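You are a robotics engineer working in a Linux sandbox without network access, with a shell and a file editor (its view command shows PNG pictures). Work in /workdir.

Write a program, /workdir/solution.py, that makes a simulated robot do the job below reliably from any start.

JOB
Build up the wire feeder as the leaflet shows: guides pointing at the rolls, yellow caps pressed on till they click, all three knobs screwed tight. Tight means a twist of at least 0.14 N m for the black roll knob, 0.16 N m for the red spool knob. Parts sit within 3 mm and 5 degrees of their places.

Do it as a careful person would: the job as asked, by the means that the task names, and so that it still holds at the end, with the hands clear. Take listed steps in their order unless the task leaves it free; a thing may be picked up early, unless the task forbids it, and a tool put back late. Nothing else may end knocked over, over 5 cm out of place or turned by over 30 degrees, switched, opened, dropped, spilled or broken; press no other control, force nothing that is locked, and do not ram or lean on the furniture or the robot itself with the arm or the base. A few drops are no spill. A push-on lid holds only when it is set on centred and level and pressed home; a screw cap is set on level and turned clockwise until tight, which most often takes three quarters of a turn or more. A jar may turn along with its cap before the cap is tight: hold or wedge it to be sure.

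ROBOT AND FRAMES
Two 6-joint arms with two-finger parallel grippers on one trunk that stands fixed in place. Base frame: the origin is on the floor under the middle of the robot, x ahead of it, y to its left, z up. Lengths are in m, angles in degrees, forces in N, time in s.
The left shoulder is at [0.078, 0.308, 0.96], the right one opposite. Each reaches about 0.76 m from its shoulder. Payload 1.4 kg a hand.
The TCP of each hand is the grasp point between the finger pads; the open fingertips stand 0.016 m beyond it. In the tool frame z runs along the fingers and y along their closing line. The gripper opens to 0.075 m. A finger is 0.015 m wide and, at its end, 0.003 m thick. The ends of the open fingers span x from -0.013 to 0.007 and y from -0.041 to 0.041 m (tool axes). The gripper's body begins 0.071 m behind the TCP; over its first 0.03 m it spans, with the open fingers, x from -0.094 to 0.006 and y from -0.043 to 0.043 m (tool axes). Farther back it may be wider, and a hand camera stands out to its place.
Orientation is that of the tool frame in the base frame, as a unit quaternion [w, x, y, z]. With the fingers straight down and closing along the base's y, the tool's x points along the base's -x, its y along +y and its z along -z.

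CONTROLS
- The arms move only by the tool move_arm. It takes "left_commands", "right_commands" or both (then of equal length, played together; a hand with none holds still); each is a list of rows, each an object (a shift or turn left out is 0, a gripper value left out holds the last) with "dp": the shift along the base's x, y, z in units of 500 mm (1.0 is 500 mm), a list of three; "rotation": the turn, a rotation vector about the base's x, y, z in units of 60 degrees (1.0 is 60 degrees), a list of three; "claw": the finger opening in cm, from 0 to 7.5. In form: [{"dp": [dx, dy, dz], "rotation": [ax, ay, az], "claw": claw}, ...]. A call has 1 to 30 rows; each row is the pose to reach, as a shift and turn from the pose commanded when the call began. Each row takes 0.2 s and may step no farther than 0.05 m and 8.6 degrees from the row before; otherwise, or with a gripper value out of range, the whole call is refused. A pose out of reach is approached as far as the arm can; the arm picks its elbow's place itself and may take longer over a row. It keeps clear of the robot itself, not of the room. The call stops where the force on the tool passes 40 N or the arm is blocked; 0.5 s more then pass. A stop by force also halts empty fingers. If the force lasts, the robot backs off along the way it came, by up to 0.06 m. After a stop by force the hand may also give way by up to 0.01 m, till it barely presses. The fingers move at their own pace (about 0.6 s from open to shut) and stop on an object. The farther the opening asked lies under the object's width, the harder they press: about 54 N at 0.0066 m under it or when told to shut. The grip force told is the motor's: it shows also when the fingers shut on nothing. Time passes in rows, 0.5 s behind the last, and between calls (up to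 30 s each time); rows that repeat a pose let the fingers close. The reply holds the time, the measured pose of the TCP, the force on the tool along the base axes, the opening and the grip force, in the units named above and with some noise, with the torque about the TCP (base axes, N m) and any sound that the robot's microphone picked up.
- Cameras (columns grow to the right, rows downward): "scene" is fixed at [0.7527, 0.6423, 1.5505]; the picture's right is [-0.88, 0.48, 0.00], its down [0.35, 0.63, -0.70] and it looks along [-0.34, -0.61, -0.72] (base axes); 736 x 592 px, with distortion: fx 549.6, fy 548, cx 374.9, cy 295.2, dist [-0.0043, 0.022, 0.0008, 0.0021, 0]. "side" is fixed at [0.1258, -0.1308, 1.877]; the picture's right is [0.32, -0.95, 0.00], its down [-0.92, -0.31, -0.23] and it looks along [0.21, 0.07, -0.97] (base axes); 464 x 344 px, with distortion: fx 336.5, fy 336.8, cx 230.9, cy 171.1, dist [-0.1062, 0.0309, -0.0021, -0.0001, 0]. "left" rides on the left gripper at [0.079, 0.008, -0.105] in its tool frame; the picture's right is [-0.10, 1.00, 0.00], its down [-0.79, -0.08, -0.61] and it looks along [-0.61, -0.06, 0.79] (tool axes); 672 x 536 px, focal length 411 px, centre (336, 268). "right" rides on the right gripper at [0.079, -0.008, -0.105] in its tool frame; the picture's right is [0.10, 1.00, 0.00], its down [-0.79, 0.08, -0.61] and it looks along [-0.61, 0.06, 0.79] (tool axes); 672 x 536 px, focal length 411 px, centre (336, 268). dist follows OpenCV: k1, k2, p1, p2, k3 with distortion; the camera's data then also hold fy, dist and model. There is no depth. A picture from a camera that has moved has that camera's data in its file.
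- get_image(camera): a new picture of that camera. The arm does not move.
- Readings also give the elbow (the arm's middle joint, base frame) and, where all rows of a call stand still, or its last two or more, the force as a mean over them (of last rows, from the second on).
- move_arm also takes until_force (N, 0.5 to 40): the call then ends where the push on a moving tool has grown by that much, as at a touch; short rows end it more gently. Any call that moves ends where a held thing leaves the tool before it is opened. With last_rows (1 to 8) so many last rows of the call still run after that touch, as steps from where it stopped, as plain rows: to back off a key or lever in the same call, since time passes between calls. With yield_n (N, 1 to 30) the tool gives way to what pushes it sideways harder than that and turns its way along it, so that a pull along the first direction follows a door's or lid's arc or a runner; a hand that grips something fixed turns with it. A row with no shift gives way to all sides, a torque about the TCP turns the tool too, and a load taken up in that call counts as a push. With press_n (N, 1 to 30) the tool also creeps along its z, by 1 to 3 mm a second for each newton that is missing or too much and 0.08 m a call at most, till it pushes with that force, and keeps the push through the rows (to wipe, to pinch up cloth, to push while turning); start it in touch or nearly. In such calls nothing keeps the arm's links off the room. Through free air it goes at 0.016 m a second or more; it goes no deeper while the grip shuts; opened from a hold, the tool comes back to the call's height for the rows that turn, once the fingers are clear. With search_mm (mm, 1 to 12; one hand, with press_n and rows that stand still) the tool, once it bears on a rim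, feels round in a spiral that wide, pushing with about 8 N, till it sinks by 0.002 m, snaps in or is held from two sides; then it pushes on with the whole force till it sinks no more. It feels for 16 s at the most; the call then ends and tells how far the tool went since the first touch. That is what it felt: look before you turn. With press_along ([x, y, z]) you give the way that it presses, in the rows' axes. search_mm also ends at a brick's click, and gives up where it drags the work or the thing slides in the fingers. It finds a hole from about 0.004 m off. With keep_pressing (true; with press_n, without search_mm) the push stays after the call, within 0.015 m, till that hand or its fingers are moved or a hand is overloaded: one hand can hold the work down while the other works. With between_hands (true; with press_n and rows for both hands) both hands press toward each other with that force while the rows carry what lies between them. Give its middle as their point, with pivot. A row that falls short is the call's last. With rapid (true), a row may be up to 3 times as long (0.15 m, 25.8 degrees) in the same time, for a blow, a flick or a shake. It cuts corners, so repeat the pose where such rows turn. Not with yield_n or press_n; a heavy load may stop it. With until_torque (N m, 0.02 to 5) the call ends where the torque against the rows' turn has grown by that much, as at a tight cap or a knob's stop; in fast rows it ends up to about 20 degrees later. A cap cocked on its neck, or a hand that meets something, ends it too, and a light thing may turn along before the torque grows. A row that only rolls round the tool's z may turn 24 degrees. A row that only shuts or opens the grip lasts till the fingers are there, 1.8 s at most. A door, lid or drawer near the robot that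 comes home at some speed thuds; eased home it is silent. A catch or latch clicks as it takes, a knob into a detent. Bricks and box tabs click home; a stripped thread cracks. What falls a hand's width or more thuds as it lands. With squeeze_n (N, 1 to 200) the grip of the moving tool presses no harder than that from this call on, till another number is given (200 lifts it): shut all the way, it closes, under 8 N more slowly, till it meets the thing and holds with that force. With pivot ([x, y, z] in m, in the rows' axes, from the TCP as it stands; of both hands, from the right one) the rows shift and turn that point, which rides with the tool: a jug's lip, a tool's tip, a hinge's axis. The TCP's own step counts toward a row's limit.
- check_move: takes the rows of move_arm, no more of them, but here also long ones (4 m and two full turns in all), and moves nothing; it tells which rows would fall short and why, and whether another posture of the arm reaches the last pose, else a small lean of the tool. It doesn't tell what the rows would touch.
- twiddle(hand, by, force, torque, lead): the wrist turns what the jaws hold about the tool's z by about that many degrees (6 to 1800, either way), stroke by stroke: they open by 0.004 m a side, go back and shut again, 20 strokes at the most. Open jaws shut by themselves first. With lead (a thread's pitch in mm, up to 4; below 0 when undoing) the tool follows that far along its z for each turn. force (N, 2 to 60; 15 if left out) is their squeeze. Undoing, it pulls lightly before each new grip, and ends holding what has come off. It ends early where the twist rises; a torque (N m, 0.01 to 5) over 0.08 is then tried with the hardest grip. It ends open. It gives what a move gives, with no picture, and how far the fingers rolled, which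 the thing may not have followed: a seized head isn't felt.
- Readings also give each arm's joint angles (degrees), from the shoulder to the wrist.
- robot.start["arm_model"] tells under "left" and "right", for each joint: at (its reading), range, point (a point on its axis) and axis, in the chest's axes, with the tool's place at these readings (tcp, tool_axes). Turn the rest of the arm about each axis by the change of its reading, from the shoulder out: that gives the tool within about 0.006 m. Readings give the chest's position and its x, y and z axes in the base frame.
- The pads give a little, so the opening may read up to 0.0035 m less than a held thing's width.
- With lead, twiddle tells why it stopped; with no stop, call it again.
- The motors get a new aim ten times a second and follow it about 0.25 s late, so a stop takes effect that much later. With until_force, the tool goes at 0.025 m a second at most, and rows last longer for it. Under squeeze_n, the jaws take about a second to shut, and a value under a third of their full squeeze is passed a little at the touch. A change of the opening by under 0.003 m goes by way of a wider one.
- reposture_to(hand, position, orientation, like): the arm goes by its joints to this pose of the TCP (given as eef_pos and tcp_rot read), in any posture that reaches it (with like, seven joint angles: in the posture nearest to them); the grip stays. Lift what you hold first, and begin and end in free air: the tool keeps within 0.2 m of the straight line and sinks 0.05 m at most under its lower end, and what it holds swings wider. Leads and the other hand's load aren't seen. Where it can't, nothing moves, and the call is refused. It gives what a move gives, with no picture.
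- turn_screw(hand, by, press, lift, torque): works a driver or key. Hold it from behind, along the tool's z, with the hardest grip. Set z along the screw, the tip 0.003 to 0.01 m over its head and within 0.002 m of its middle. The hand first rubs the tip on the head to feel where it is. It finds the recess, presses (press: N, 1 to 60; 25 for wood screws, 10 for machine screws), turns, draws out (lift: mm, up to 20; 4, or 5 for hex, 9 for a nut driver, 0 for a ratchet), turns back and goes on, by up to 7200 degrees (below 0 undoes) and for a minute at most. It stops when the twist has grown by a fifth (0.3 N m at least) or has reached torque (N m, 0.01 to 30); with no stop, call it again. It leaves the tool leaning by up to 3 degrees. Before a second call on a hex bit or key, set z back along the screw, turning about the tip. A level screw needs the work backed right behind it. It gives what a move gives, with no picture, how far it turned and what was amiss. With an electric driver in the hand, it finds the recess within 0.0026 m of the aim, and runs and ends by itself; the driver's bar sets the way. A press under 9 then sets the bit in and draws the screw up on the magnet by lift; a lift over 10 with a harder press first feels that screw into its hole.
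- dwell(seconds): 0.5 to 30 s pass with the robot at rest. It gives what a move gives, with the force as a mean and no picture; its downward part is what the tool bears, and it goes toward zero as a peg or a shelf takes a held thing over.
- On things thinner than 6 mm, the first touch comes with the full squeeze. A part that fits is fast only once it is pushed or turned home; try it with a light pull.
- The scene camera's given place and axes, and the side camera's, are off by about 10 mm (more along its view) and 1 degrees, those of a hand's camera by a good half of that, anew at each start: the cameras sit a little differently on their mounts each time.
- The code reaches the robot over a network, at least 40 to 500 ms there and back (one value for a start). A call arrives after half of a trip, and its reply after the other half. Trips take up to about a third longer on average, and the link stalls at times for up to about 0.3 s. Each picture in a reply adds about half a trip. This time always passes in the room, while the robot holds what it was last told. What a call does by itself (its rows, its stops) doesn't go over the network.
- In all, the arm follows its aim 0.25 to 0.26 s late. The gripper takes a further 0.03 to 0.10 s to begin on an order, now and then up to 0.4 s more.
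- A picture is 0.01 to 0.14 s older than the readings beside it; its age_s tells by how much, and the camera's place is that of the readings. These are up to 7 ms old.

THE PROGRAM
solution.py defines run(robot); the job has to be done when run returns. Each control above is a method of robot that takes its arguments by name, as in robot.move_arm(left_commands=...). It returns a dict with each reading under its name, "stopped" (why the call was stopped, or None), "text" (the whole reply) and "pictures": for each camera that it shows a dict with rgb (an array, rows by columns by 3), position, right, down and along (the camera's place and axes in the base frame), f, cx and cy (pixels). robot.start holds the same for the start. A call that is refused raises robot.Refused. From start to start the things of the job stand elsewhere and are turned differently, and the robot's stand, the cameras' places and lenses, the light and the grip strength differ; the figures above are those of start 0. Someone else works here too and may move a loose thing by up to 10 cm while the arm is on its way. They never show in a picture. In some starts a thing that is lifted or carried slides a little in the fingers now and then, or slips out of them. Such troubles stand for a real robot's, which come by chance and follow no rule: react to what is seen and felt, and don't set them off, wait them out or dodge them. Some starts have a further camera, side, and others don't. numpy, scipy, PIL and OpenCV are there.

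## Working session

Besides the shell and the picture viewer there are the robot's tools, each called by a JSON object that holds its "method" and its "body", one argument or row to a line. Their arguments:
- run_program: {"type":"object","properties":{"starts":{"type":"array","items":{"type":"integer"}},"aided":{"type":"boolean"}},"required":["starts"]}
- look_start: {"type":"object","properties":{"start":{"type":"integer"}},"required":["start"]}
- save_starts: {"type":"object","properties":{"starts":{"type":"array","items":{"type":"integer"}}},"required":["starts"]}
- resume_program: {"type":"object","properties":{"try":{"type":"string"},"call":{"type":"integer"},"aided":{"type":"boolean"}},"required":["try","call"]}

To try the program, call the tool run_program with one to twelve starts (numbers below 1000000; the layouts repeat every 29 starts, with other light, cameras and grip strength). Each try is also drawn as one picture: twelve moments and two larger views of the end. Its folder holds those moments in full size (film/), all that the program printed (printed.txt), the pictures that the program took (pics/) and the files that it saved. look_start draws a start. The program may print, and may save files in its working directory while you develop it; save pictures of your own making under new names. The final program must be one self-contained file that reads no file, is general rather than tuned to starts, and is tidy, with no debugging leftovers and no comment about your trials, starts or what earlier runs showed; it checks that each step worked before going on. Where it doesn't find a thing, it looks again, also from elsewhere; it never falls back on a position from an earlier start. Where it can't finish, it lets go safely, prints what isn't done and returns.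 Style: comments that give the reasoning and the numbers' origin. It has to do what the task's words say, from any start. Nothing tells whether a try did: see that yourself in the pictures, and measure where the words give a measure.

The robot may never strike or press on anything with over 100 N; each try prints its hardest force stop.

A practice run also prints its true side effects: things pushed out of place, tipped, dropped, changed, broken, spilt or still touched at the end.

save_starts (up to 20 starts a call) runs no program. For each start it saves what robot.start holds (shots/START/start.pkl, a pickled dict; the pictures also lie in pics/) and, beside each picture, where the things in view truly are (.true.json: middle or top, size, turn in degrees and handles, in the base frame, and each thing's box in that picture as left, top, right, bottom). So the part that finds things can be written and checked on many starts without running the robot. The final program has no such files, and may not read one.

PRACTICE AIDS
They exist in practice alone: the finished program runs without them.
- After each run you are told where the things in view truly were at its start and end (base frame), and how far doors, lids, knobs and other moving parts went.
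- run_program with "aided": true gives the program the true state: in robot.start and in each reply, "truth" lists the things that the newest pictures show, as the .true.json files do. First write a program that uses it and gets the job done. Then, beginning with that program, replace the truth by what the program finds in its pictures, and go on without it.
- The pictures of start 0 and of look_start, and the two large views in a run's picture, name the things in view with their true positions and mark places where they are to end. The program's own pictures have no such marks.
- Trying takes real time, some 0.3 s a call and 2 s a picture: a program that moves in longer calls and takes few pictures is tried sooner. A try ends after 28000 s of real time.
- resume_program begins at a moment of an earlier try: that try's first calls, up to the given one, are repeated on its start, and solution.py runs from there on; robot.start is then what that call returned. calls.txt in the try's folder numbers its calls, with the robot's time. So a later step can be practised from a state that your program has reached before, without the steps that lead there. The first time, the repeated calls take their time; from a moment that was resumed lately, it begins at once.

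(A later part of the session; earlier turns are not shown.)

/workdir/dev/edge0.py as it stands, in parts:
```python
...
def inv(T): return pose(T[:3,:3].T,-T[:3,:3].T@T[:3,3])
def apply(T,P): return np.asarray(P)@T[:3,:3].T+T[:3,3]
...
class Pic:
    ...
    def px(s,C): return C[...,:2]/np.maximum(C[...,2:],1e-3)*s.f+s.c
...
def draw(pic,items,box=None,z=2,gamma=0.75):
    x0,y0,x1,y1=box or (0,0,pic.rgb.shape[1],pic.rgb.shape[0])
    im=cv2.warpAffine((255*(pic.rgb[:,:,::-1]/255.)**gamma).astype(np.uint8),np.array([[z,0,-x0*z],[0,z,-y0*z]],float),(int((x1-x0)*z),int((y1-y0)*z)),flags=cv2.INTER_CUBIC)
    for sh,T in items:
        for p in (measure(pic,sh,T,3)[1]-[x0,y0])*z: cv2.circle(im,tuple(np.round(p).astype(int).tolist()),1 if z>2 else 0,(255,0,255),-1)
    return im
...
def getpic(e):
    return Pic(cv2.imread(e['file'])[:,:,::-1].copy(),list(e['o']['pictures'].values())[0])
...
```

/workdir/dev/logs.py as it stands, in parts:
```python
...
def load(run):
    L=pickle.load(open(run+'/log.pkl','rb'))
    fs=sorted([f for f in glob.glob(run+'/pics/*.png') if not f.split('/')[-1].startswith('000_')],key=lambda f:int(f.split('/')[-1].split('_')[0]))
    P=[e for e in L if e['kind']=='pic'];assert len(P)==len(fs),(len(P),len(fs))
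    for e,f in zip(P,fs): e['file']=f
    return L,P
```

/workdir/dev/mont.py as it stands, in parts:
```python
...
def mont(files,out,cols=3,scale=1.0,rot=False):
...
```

```bash
cd /workdir; cat dev/edge0.py; cat dev/logs.py dev/mont.py dev/geo.py
```

```text
import numpy as np, cv2
from scipy.spatial import ConvexHull
from kin0 import *
def inv(T): return pose(T[:3,:3].T,-T[:3,:3].T@T[:3,3])
def apply(T,P): return np.asarray(P)@T[:3,:3].T+T[:3,3]
def twist(x): return pose(cv2.Rodrigues(np.array(x[3:],float))[0],x[:3])
def untwist(T): return np.r_[T[:3,3],rvec(T[:3,:3])]
def unit(v): return v/np.maximum(np.linalg.norm(v,axis=-1,keepdims=True),1e-12)
def ring(r,z,x=0,y=0,n=32):
    a=np.arange(n)*2*np.pi/n;r=r*(1+(np.pi/n)**2/3)
    return np.c_[x+r*np.cos(a),y+r*np.sin(a),np.full(n,z)]
def rect(x0,x1,y0,y1,z): return np.array([[x0,y0,z],[x1,y0,z],[x1,y1,z],[x0,y1,z]],float)
class Shape:
    def __init__(s,gap=1.5,counts=None):
        s.rows=[];s.solids=[];s.gap=gap;s.counts=counts;s.used=[]
    def _edge(s,a,b,n1,n2,sharp,owner,gap):
        n=max(1,round(np.linalg.norm(b-a)/(gap or s.gap))) if s.counts is None else s.counts[len(s.used)]
        s.used.append(n)
        t=(np.arange(n)[:,None]+.5)/n
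        s.rows.append(np.c_[(a+t*(b-a))/1000,np.tile(np.r_[unit(b-a),n1,n2,sharp,owner],(n,1))])
    def solid(s,lo,hi,gap=None,inner=True,edges=True,foot=True):
        n=len(lo);nx=np.roll(np.arange(n),-1)
        side=unit(np.cross(lo[nx]-lo+hi[nx]-hi,hi-lo));up=unit(np.cross(hi[1]-hi[0],hi[2]-hi[1]))
        N=np.vstack([side,up,-up]);V=np.vstack([lo,hi]);k=len(s.solids)
        s.solids.append((N,(V@N.T).max(0)/1000,V/1000))
        if edges:
          for i in range(n):
            s._edge(hi[i],hi[nx[i]],side[i],up,inner,k,gap)
            if foot:s._edge(lo[i],lo[nx[i]],side[i],-up,inner,k,gap)
            s._edge(lo[i],hi[i],side[i],side[i-1],inner and n<9,k,gap)
        return s
    def cyl(s,r,z0,z1,x=0,y=0,r1=None,n=32,**k): return s.solid(ring(r,z0,x,y,n),ring(r if r1 is None else r1,z1,x,y,n),**k)
    def box(s,x0,x1,y0,y1,z0,z1,**k): return s.solid(rect(x0,x1,y0,y1,z0),rect(x0,x1,y0,y1,z1),**k)
    def mark(s,loop,gap=None,n=(0,0,1.)):
        for a,b in zip(loop,np.roll(loop,-1,0)): s._edge(a,b,n,n,True,-1,gap)
        return s
    def done(s):
        A=np.vstack(s.rows);s.P,s.D,s.n1,s.n2,s.sharp,s.owner=A[:,:3],A[:,3:6],A[:,6:9],A[:,9:12],A[:,12]>0,A[:,13].astype(int);return s
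    def hides(s,eye,P,owner=None,grow=0.0):
        hid=np.zeros(len(P),bool);d=P-eye;L=np.linalg.norm(d,axis=1);u=d/L[:,None]
        for k,(N,c,V) in enumerate(s.solids):
            m=V.mean(0);r=np.linalg.norm(V-m,axis=1).max()+2*abs(grow)
            i=np.flatnonzero((((m-eye)@(m-eye))-(u@(m-eye))**2<r*r)&~hid&(True if owner is None else owner!=k))
            if not len(i):continue
            den=u[i]@N.T;t=(c+grow-N@eye)/np.where(np.abs(den)<1e-9,1e-9,den)
            t0=np.where(den<0,t,0).max(1);t1=np.where(den>=0,t,9).min(1)
            hid[i]=(t0<t1)&(t0<L[i]-2e-4)
        return hid
    def visible(s,T):
        eye=inv(T)[:3,3];v=eye-s.P;a=(v*s.n1).sum(1)>0;b=(v*s.n2).sum(1)>0
        i=np.flatnonzero((a!=b)|(a&s.sharp))
        return i[~s.hides(eye,s.P[i],s.owner[i],-5e-5)]
class Pic:
    def __init__(s,rgb,meta):
        s.rgb=rgb;s.f=meta['f'];s.c=np.array([meta['cx'],meta['cy']])-0.5;s.meta=meta
        s.T=pose(Rot.from_matrix(np.array([meta['right'],meta['down'],meta['along']]).T).as_matrix(),meta['position'])
        g=cv2.GaussianBlur(rgb.astype(np.float32),(0,0),0.7)
        s.gx=cv2.Scharr(g,-1,1,0)/32;s.gy=cv2.Scharr(g,-1,0,1)/32;s.mask=None
    def px(s,C): return C[...,:2]/np.maximum(C[...,2:],1e-3)*s.f+s.c
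    def candidates(s,uv,n,R,K=4):
        t=np.arange(-R,R+.1,1.0);xy=(uv[:,None]+t[None,:,None]*n[:,None]).astype(np.float32)
        gx,gy=(cv2.remap(g,xy,None,cv2.INTER_CUBIC) for g in (s.gx,s.gy));nx,ny=n[:,0,None,None],n[:,1,None,None]
        m=np.linalg.norm(gx*nx+gy*ny,axis=2);c=np.linalg.norm(gy*nx-gx*ny,axis=2)
        a,b,d=m[:,:-2],m[:,1:-1],m[:,2:]
        st=np.where((b>a)&(b>=d),np.maximum(b-1.5*c[:,1:-1],0),0);off=t[1:-1]+0.5*(a-d)/np.minimum(a-2*b+d,-1e-6)
        o=np.argsort(-st,1)[:,:K];st=np.take_along_axis(st,o,1);off=np.take_along_axis(off,o,1)
        w=st**2/(st**2+3.0**2)*np.sqrt(st/(st[:,:1]+1e-6))
        return np.clip(off,-R,R),w
def measure(pic,sh,T,R):
    i=sh.visible(T);C=apply(T,sh.P[i]);uv=pic.px(C);h,w=pic.rgb.shape[:2]
    ok=(C[:,2]>0.03)&(uv>3).all(1)&(uv<[w-4,h-4]).all(1);i,C,uv=i[ok],C[ok],uv[ok]
    if pic.mask is not None:
        ok=pic.mask[uv[:,1].astype(int),uv[:,0].astype(int)]==0;i,C,uv=i[ok],C[ok],uv[ok]
    d=unit(pic.px(C+sh.D[i]@T[:3,:3].T*1e-4)-uv);n=np.c_[-d[:,1],d[:,0]]
    return (i,uv,n)+pic.candidates(uv,n,R)
def soft(e,off,w,sig):
    p=w*np.exp(-0.5*((off-e[:,None])/sig)**2);t=p.sum(1)
    return (p*off).sum(1)/(t+1e-9),t/(t+0.25)
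def fit(pic,sh,T0,sd,sched=(6,3,1.5,0.8)):
    T=T0.copy();Pr=np.diag(1/np.array(sd,float)**2)
    for sig in sched:
        i,uv,n,off,w=measure(pic,sh,T,int(2.5*sig+3))
        for it in range(5):
            C=apply(T,sh.P[i]);e=((pic.px(C)-uv)*n).sum(1);m,k=soft(e,off,w,sig)
            g=np.c_[n,-(n*C[:,:2]).sum(1)/C[:,2]]*pic.f/C[:,2:]@T[:3,:3]
            J=np.c_[g,np.cross(sh.P[i],g)];W=k/(1.5*sig)**2;H=J.T@(J*W[:,None])
            T=T@twist(np.linalg.solve(H+Pr,J.T@(W*(m-e))-Pr@untwist(inv(T0)@T)))
    return T,H,k.mean()/0.8
def draw(pic,items,box=None,z=2,gamma=0.75):
    x0,y0,x1,y1=box or (0,0,pic.rgb.shape[1],pic.rgb.shape[0])
    im=cv2.warpAffine((255*(pic.rgb[:,:,::-1]/255.)**gamma).astype(np.uint8),np.array([[z,0,-x0*z],[0,z,-y0*z]],float),(int((x1-x0)*z),int((y1-y0)*z)),flags=cv2.INTER_CUBIC)
    for sh,T in items:
        for p in (measure(pic,sh,T,3)[1]-[x0,y0])*z: cv2.circle(im,tuple(np.round(p).astype(int).tolist()),1 if z>2 else 0,(255,0,255),-1)
    return im
def shift_search(pic,sh,T,R=30):
    i,uv,n,_,_=measure(pic,sh,T,3)
    if len(i)>400: k=np.linspace(0,len(i)-1,400).astype(int);uv,n=uv[k],n[k]
    if not hasattr(pic,'maps'):
        pic.maps=[]
        for a in np.arange(12)*np.pi/12:
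            m=np.linalg.norm(pic.gx*np.float32(np.cos(a))+pic.gy*np.float32(np.sin(a)),axis=2);c=np.linalg.norm(pic.gy*np.float32(np.cos(a))-pic.gx*np.float32(np.sin(a)),axis=2)
            m=np.maximum(m-1.5*c,0);m=m*m/(m*m+25);pic.maps.append(np.pad(cv2.GaussianBlur(m,(0,0),1.5)-cv2.GaussianBlur(m,(0,0),6),100))
    acc=0
    for (u,v),a in zip(np.round(uv).astype(int)+100,np.round(np.arctan2(n[:,1],n[:,0])/np.pi*12).astype(int)%12): acc=acc+pic.maps[a][v-R:v+R+1,u-R:u+R+1]
    dv,du=np.array(np.unravel_index(acc.argmax(),acc.shape))-R
    a=unit(np.r_[(uv.mean(0)-pic.c)/pic.f,1]);b=unit(np.r_[(uv.mean(0)+[du,dv]-pic.c)/pic.f,1])
    return twist(np.r_[0,0,0,np.cross(a,b)])@T
def rough_mask(rgb):
    d=(cv2.GaussianBlur(rgb,(0,0),1.5).astype(int));d=((np.abs(d[...,1]-d[...,0])<9)&(d.max(2)<110)).astype(np.uint8);d[:205]=0;d[440:]=1
    d=cv2.morphologyEx(d,cv2.MORPH_OPEN,np.ones((4,4)));n,l=cv2.connectedComponents(d);return cv2.dilate((l==l[530,336]).astype(np.uint8),np.ones((15,15)))
def getpic(e):
    return Pic(cv2.imread(e['file'])[:,:,::-1].copy(),list(e['o']['pictures'].values())[0])
def refine_dims(make,par,views,free=None,sched=(3,1.5,1,0.7),sd=(.02,.02,.02,.2,.2,.2),psd=None):
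    """views: list of [pic,T]"""
    free=free or list(par)
    for sig in sched:
        sh=make(par,None);dP=np.stack([(make({**par,k:par[k]+.01},sh.used).P-sh.P)/.01 for k in free],2)
        A=np.eye(len(free))*0.3;b=np.zeros(len(free));keep=[];sc=[]
        for v in views:
            pic=v[0];v[1],_,s=fit(pic,sh,v[1],sd,(sig,));T=v[1];sc.append(s)
            i,uv,n,off,w=measure(pic,sh,T,int(2.5*sig+3));C=apply(T,sh.P[i]);m,k=soft(np.zeros(len(i)),off,w,sig)
            g=np.c_[n,-(n*C[:,:2]).sum(1)/C[:,2]]*pic.f/C[:,2:]@T[:3,:3];J=np.c_[g,np.cross(sh.P[i],g)];G=np.einsum('ij,ijk->ik',g,dP[i])
            Hi=np.linalg.inv(J.T@(J*k[:,None])+np.diag(1/np.array(sd)**2));X=G.T@(J*k[:,None])
            A+=G.T@(G*k[:,None])-X@Hi@X.T;b+=G.T@(k*m)-X@Hi@J.T@(k*m);keep.append((Hi,X,J.T@(k*m)))
        d=np.linalg.solve(A,b)
        for k,x in zip(free,d):par[k]+=x
        for v,(Hi,X,r) in zip(views,keep):v[1]=v[1]@twist(Hi@(r-X.T@d))
    print(np.round(sc,2),{k:round(float(v),2) for k,v in par.items()})
import pickle,glob,cv2,numpy as np
def load(run):
    L=pickle.load(open(run+'/log.pkl','rb'))
    fs=sorted([f for f in glob.glob(run+'/pics/*.png') if not f.split('/')[-1].startswith('000_')],key=lambda f:int(f.split('/')[-1].split('_')[0]))
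    P=[e for e in L if e['kind']=='pic'];assert len(P)==len(fs),(len(P),len(fs))
    for e,f in zip(P,fs): e['file']=f
    return L,P
import sys,cv2,numpy as np,os
def mont(files,out,cols=3,scale=1.0,rot=False):
    ims=[]
    for f in files:
        im=cv2.imread(f) if isinstance(f,str) else f
        if rot: im=im[::-1,::-1].copy()
        if scale!=1: im=cv2.resize(im,None,fx=scale,fy=scale,interpolation=cv2.INTER_AREA if scale<1 else cv2.INTER_CUBIC)
        if ims: im=cv2.resize(im,ims[0].shape[1::-1])
        if isinstance(f,str): cv2.putText(im,os.path.basename(f)[:-4],(4,16),0,0.5,(0,255,255),1)
        ims.append(im)
    while len(ims)%cols: ims.append(ims[0]*0)
    cv2.imwrite(out,np.vstack([np.hstack(ims[i:i+cols]) for i in range(0,len(ims),cols)]))
if __name__=='__main__':
    mont(sys.argv[5:],sys.argv[1],int(sys.argv[2]),float(sys.argv[3]),sys.argv[4]=='r')
import numpy as np, cv2, json, pickle
def ray(p,uv):
    K=np.array([[p['f'],0,p['cx']],[0,p.get('fy',p['f']),p['cy']],[0,0,1.]])
    n=cv2.undistortPoints(np.array(uv,float).reshape(-1,1,2),K,np.array(p.get('dist',np.zeros(5)),float)).reshape(-1,2)
    return n[:,:1]*np.array(p['right'])+n[:,1:]*np.array(p['down'])+np.array(p['along'])
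def onz(p,uv,z):
    d=ray(p,uv); o=np.array(p['position'])
    return o+d*((z-o[2])/d[:,2:])
def tri(ps,uvs):
    A=np.zeros((3,3));b=np.zeros(3)
    for p,uv in zip(ps,uvs):
        d=ray(p,uv)[0];d/=np.linalg.norm(d);M=np.eye(3)-np.outer(d,d);A+=M;b+=M@np.array(p['position'])
    return np.linalg.solve(A,b)
```

```bash
cd /workdir; cat dev/ba2.py; echo ------; cat dev/kfit.py; echo ------; cat dev/fing.py; ls shots/0 shots/0/*; cat shots/0/pics/*scene.true.json | head -c 1500
```

```text
from edge0 import *; from logs import *
L,P=load('../runs/006_start0');p,Tp,C=pickle.load(open('ba1.pkl','rb'))
p.update(W=154,B=72,rs=3.5,so=11,si=7.5,hs=6,rd=20,hd=1,rp=3.5,rt=4,q=4,rsp=8,hb=42,rst=5,hq=14,ht=26,hl=30,hss=13,hscr=0.3,ds2=71.7)
def make(p,counts):
    globals().update(p);s=Shape(1.5,counts)
    s.mark(rect(-W,W,-B,B,0),5)
    for a in(-1,1):
        for b in(-1,1): s.mark(ring(rs,hscr,a*sx,b*sy,16))
    for x in (mx-ds,mx,mx+ds2):
        s.box(x-so,x+so,my-so,my+so,0,hs,inner=False)
    s.cyl(rd,0,hd,dx,dy,inner=False,n=64);s.cyl(rsp,hd,hb,dx,dy,inner=False);s.cyl(rst,hb,hsp,dx,dy,inner=False,n=24)
    s.box(mx-q,mx+q,qy-q,qy+q,0,hq)
    for x in (mx-tx,mx+tx):
        s.cyl(rt,0,ht,x,ty,n=24,inner=False);s.cyl(rp,0,hl,x+lx,ly,n=24,inner=False);s.cyl(rp,0,hss,x+ssx,ly,n=24,inner=False)
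    return s.done()
V=[]
for i,e in enumerate(P[:42]):
    pic=getpic(e);pic.mask=rough_mask(pic.rgb);V.append([pic,inv(C[i] if i in C else pic.T)@Tp])
free=[k for k in p if k not in('sx','hscr')]
refine_dims(make,p,[V[i] for i in C],free,(5,4,3,3,2,2,1.5,1,1))
sh=make(p,None)
for i,v in enumerate(V):
    if i not in C: v[1]=fit(v[0],sh,shift_search(v[0],sh,v[1],50),[.01]*3+[.05]*3,(8,6,4,3,2,1))[0];del v[0].maps
refine_dims(make,p,V,free,(2,1.5,1,.7,.7))
pickle.dump((p,[v[1] for v in V]),open('ba2.pkl','wb'))
sh=make(p,None);cv2.imwrite('../v/a.jpg',np.vstack([draw(V[i][0],[(sh,V[i][1])],(0,0,672,280),2) for i in (5,33)]))
------
from edge0 import *; from logs import *
from scipy.optimize import least_squares
np.set_printoptions(precision=2,suppress=True,linewidth=200)
L,P=load('../runs/006_start0');p,Ts=pickle.load(open('ba2.pkl','rb'));Tp=pickle.load(open('ba1.pkl','rb'))[1]
Q=[];R=[];X=[]
for e in P[:30]:
    Q.append(fineq('right',e['last']));R.append(np.r_[fineq.r[:9],np.array(e['last']['chest position'])-[0,0,.96]]);X.append(inv(fk('right',Q[-1]))@getpic(e).T)
print(np.mean(R,0)*1e3,np.std(R,0)*1e3,sep='\n');X0=X[0]@twist(np.mean([untwist(inv(X[0])@x) for x in X],0));print(X0*1000,np.std([untwist(inv(X0)@x) for x in X],0)*1000)
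X0=pickle.load(open('X0.pkl','rb'))['right'];Q1=Q;Q=[ik('right',getpic(e).T@inv(X0)) for e in P[:30]];print(np.degrees(np.array(Q)-Q1)[:12])
def grav(q):
    T,Pj,A=chain('right',q);cm=[(Pj[1]+Pj[2])/2,(Pj[2]+Pj[3])/2,(Pj[3]+Pj[4])/2,Pj[4],apply(T,[-.04,0,-.1])];m=[1.3,1,.45,.4,.8]
    return np.array([sum(np.cross(cm[k]-Pj[j],[0,0,-9.81*m[k]])@A[j] for k in range(max(j-1,0),5)) for j in range(6)])
G=[grav(q) for q in Q];S=[np.tanh((e['qc']-q)/np.radians(.3)) for e,q in zip(P,Q)]
for mode in ('o','oc','ocb','ocbs','ocbl'):
    def model(x,i):
        q=Q[i]+x[11:17]+x[17:23]*G[i]*('c' in mode)+x[23:29]*np.tanh(G[i]/0.05)*('b' in mode)+x[29:35]*S[i]*('s' in mode)
        l0=LINKS.copy()
        if 'l' in mode: LINKS[:]+=x[35:53].reshape(6,3)
        T=fk('right',q);LINKS[:]=l0
        return T@X0@twist(x[5:11])
    def res(x):
        r=[]
        for i in range(30):
            T=inv(Ts[i]);T[:3,3]*=1+x[4];T=pose(rz(x[3]),x[:3])@T
            D=untwist(inv(model(x,i)@inv(X0))@T@inv(X0));r.append(D*[1e3,1e3,1e3,300,300,300])
        return np.r_[np.ravel(r),x[5:]/np.r_[[.01]*3,[.02]*3,[.1]*24,[.005]*18]]
    s=least_squares(res,np.r_[Tp[:3,3],-1.65,np.zeros(49)]);x=s.x;r=s.fun[:180].reshape(-1,6)*[1,1,1,.19,.19,.19]
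    print(mode,r.std(0),'plate',x[:3]*1000,np.degrees(x[3]),'scale',x[4]*100,'cam',x[5:8]*1000,np.degrees(x[8:11]));print(np.degrees(x[11:35]).reshape(4,6)[:len(mode)])
print(x[35:]*1000)
------
from edge0 import *; from logs import *
np.set_printoptions(precision=2,suppress=True,linewidth=200)
X0=pickle.load(open('X0.pkl','rb'))
for s,sg in(('left',1),('right',-1)): X0[s][:3,3]=[.0792,sg*.0077,-.1054]
V=np.array([(8.7,18.5,-44),(8.3,6.45,-14.4),(8,1.84,13.3),(6.7,-.6,13.5),(-5.3,-.6,13),(-41.9,.95,-30.3)],float)
def shape(V,w):
    s=Shape(1,[40,25,3,2,12,50]*2)
    s.counts=[40,25,3,12,50]*2
    for sg in(-1,1):
        W=(V+[0,w*500,0])*[1,sg,1]
        for k,(a,b) in enumerate(zip(W,W[1:])): n=[1,0,0.] if k<3 or w>0.04 else [-1.,0,0];s._edge(a,b,n,n,True,-1,1)
    return s.done()
G=[]
for run,sel in(('006_start0',[[0,1,2,3,4,5]]),('007_start58',[[5,6,7,8],[9,10,11,12]])):
    L,P=load('../runs/'+run)
    for ii in sel:G.append([P[ii[0]]['side'],[(getpic(P[i]),P[i]['last'][P[i]['side']+'_gripper_width']) for i in ii]])
for i in range(29):
    s=pickle.load(open(f'../shots/{i}/start.pkl','rb'))
    for side in X0:p=s['pictures'][side];G.append([side,[(Pic(p['rgb'],p),s[side+'_gripper_width'])]])
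sd=np.array([.004]*3+[.008]*3)
for g in G:
    pic,w=g[1][0];T=inv(X0[g[0]]);T1=shift_search(pic,shape(V,w),T,45);del pic.maps;T[:3,3]=apply(T1,[0,0,-.015])-T[:3,:3]@[0,0,-.015];g.append(T)
for it,sig in enumerate((10,8,6,6,5,4,3,3,2,2,1.5,1.5,1,1,1,.7,.7,.7,.7,.7)):
    A=np.eye(18)*1e4;b=np.zeros(18);keep=[];sc=[]
    for g in G:
        side,pics,T=g;H=np.diag(1/sd**2);r=-H@untwist(T@X0[side]);X=np.zeros((18,6));AA=np.zeros((18,18));bb=np.zeros(18)
        for pic,w in pics:
            sh=shape(V,w);dP=np.stack([shape(V+np.eye(18)[k].reshape(6,3),w).P-sh.P for k in range(18)],2)*1000
            i,uv,n,off,wt=measure(pic,sh,T,int(2.5*sig+3));C=apply(T,sh.P[i]);m,k=soft(np.zeros(len(i)),off,wt,sig);s=k.mean()/.8;k=k/sig**2
            gc=np.c_[n,-(n*C[:,:2]).sum(1)/C[:,2]]*pic.f/C[:,2:];J=np.c_[gc,np.cross(C,gc)];Gm=np.einsum('ij,ijk->ik',gc@T[:3,:3],dP[i])
            H+=J.T@(J*k[:,None]);r+=J.T@(k*m);X+=Gm.T@(J*k[:,None]);AA+=Gm.T@(Gm*k[:,None]);bb+=Gm.T@(k*m)
        Hi=np.linalg.inv(H);sc.append(s);keep.append((Hi,X,r))
        if s>0.75:A+=AA-X@Hi@X.T;b+=bb-X@Hi@r
    d=np.linalg.solve(A,b)*(it>7);V+=d.reshape(6,3)*1000
    for g,(Hi,X,r) in zip(G,keep):g[2]=twist(Hi@(r-X.T@d))@g[2]
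print(V,np.array(sc));D=np.array([untwist(g[2]@X0[g[0]]) for g in G])*[1e3,1e3,1e3,57.3,57.3,57.3];ok=np.array(sc)>.75;print(D[:9],D[ok].mean(0),D[ok].std(0),np.sqrt(np.diag(keep[1][0]))*[1e3,1e3,1e3,57.3,57.3,57.3],np.sqrt(np.diag(keep[5][0]))*[1e3,1e3,1e3,57.3,57.3,57.3],sep='\n')
g=G[1];cv2.imwrite('../v/a.jpg',np.hstack([draw(p,[(shape(V,w),g[2])],b,4,.6) for (p,w),b in zip([g[1][0],g[1][0],g[1][2],g[1][3]],[(160,215,235,335),(425,215,500,335),(265,215,405,335),(300,215,370,335)])]))
for g in G[:3]:
    for p,w in g[1]:
        T,H,s=fit(p,shape(V,w),g[2],[.01]*3+[1e-5]*3,(2,1,.7));print(w,round(s,2),untwist(inv(g[2])@T)[:3]*1000)
shots/0/start.pkl

shots/0:
pics
start.pkl

shots/0/pics:
000_left.json
000_left.png
000_left.true.json
000_right.json
000_right.png
000_right.true.json
000_scene.json
000_scene.png
000_scene.true.json
000_side.json
000_side.png
000_side.true.json
{"time_s": 0.0, "things": [{"name": "white inlet guide", "centre": [0.387, 0.125, 0.756], "size": [0.034, 0.014, 0.032], "yaw": 122.0, "tilt": 0, "foot_top_z": [0.74, 0.772], "box": [406, 342, 425, 361]}, {"name": "green middle guide", "centre": [0.524, 0.243, 0.756], "size": [0.038, 0.014, 0.032], "yaw": -80.0, "tilt": 0, "foot_top_z": [0.74, 0.772], "box": [372, 426, 388, 446]}, {"name": "brass outlet guide", "centre": [0.357, -0.275, 0.756], "size": [0.034, 0.014, 0.032], "yaw": 112.0, "tilt": 0, "foot_top_z": [0.74, 0.772], "box": [330, 216, 343, 232]}, {"name": "brass pinion", "centre": [0.393, -0.484, 0.75], "size": [0.036, 0.036, 0.02], "yaw": 37.0, "tilt": 0, "foot_top_z": [0.74, 0.76], "box": [279, 178, 295, 191]}, {"name": "grey drive gear", "centre": [0.361, 0.033, 0.75], "size": [0.044, 0.044, 0.02], "yaw": -81.0, "tilt": 0, "foot_top_z": [0.74, 0.759], "box": [390, 308, 415, 329]}, {"name":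 "steel feed roll", "centre": [0.366, 0.279, 0.746], "size": [0.03, 0.03, 0.012], "yaw": 143.0, "tilt": 0, "foot_top_z": [0.74, 0.752], "box": [466, 407, 485, 427]}, {"name": "red pressure arm", "centre": [0.584, 0.207, 0.752], "size": [0.058, 0.043, 0.025], "yaw": -70.0, "tilt": 0, "foot_top_z": [0.74, 0.765], "box": [313, 422, 348, 459]}, {"name": "grey drive gear", "centre": [0.367, -0.137, 0.75], "size": [0.044, 0.044, 0.02], "yaw": -148.0, "tilt": 0, "foot_top_z": [0.74, 0.759], "box": [349, 258, 370, 275]}, {"name": "steel feed roll", "centre": [0.51, -0.349, 0.746], "siz
```

View /workdir/start0/pics/000_scene.png

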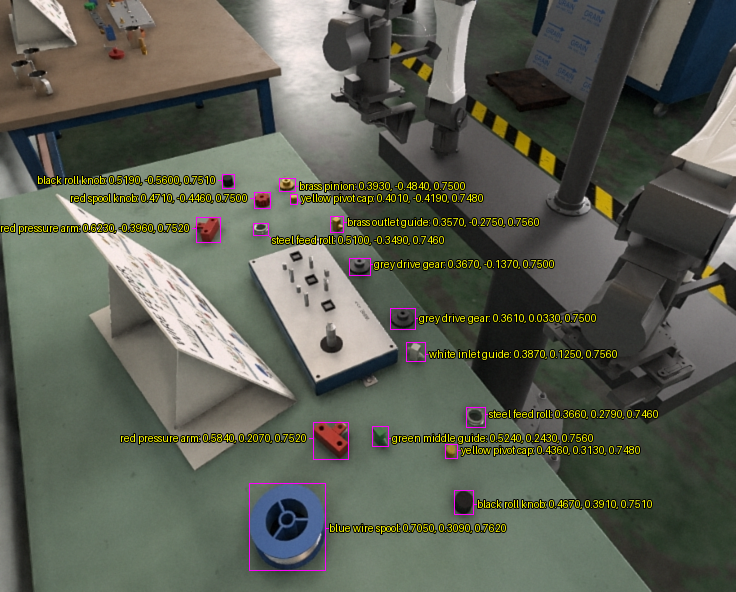

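```bash
cd /workdir/dev; cat > parts0.py <<'E'
from edge0 import *; from logs import *; from mont import mont
L,P=load('../runs/006_start0')
print(len(P))
tr=pickle.load(open('../shots/0/start.pkl','rb'))
import json
th=json.load(open('../shots/0/pics/000_scene.true.json'))['things']
for t in th: print(t['name'],t['centre'],t['size'],t['yaw'])
for e in P[42:]: print(e['tag'],e['side'],e['file'])
E
python parts0.py
```

```text
74
white inlet guide [0.387, 0.125, 0.756] [0.034, 0.014, 0.032] 122.0
green middle guide [0.524, 0.243, 0.756] [0.038, 0.014, 0.032] -80.0
brass outlet guide [0.357, -0.275, 0.756] [0.034, 0.014, 0.032] 112.0
brass pinion [0.393, -0.484, 0.75] [0.036, 0.036, 0.02] 37.0
grey drive gear [0.361, 0.033, 0.75] [0.044, 0.044, 0.02] -81.0
steel feed roll [0.366, 0.279, 0.746] [0.03, 0.03, 0.012] 143.0
red pressure arm [0.584, 0.207, 0.752] [0.058, 0.043, 0.025] -70.0
grey drive gear [0.367, -0.137, 0.75] [0.044, 0.044, 0.02] -148.0
steel feed roll [0.51, -0.349, 0.746] [0.03, 0.03, 0.012] 107.0
red pressure arm [0.623, -0.396, 0.752] [0.058, 0.043, 0.025] 53.0
blue wire spool [0.705, 0.309, 0.762] [0.1, 0.1, 0.045] -89.0
black roll knob [0.467, 0.391, 0.751] [0.026, 0.026, 0.022] -84.0
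yellow pivot cap [0.436, 0.313, 0.748] [0.016, 0.016, 0.017] -141.0
black roll knob [0.519, -0.56, 0.751] [0.026, 0.026, 0.022] -34.0
yellow pivot cap [0.401, -0.419, 0.748] [0.016, 0.016, 0.017] -5.0
red spool knob [0.471, -0.446, 0.75] [0.036, 0.036, 0.02] 103.0
white inlet guide left ../runs/006_start0/pics/112_left.png
white inlet guide left ../runs/006_start0/pics/116_left.png
green middle guide left ../runs/006_start0/pics/122_left.png
green middle guide left ../runs/006_start0/pics/127_left.png
brass outlet guide right ../runs/006_start0/pics/132_right.png
brass outlet guide right ../runs/006_start0/pics/137_right.png
brass pinion right ../runs/006_start0/pics/143_right.png
brass pinion right ../runs/006_start0/pics/147_right.png
grey drive gear left ../runs/006_start0/pics/153_left.png
grey drive gear left ../runs/006_start0/pics/157_left.png
steel feed roll left ../runs/006_start0/pics/163_left.png
steel feed roll left ../runs/006_start0/pics/168_left.png
red pressure arm left ../runs/006_start0/pics/173_left.png
red pressure arm left ../runs/006_start0/pics/178_left.png
grey drive gear right ../runs/006_start0/pics/183_right.png
grey drive gear right ../runs/006_start0/pics/188_right.png
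steel feed roll right ../runs/006_start0/pics/193_right.png
steel feed roll right ../runs/006_start0/pics/198_right.png
red pressure arm right ../runs/006_start0/pics/203_right.png
red pressure arm right ../runs/006_start0/pics/208_right.png
blue wire spool left ../runs/006_start0/pics/213_left.png
blue wire spool left ../runs/006_start0/pics/217_left.png
black roll knob left ../runs/006_start0/pics/223_left.png
black roll knob left ../runs/006_start0/pics/227_left.png
yellow pivot cap left ../runs/006_start0/pics/233_left.png
yellow pivot cap left ../runs/006_start0/pics/237_left.png
black roll knob right ../runs/006_start0/pics/243_right.png
black roll knob right ../runs/006_start0/pics/247_right.png
yellow pivot cap right ../runs/006_start0/pics/252_right.png
yellow pivot cap right ../runs/006_start0/pics/257_right.png
red spool knob right ../runs/006_start0/pics/262_right.png
red spool knob right ../runs/006_start0/pics/266_right.png
```

```bash
cd /workdir/dev; cat > parts0.py <<'E'
from edge0 import *; from logs import *; from mont import mont
L,P=load('../runs/006_start0')
import json
th=json.load(open('../shots/0/pics/000_scene.true.json'))['things']
ims=[]
for k,e in enumerate(P[42:]):
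    pic=getpic(e);t=th[k//2];uv=pic.px(apply(inv(pic.T),t['centre']));C=apply(inv(pic.T),t['centre'])
    r=max(t['size'])*0.5/C[2]*411+40
    z=330/(2*r)
    im=draw(pic,[],(uv[0]-r,uv[1]-r,uv[0]+r,uv[1]+r),z);ims.append(cv2.resize(im,(330,330)))
mont(ims[:16],'../v/a.jpg',4);mont(ims[16:],'../v/b.jpg',4)
E
python parts0.py
```

```text
(no output)
```

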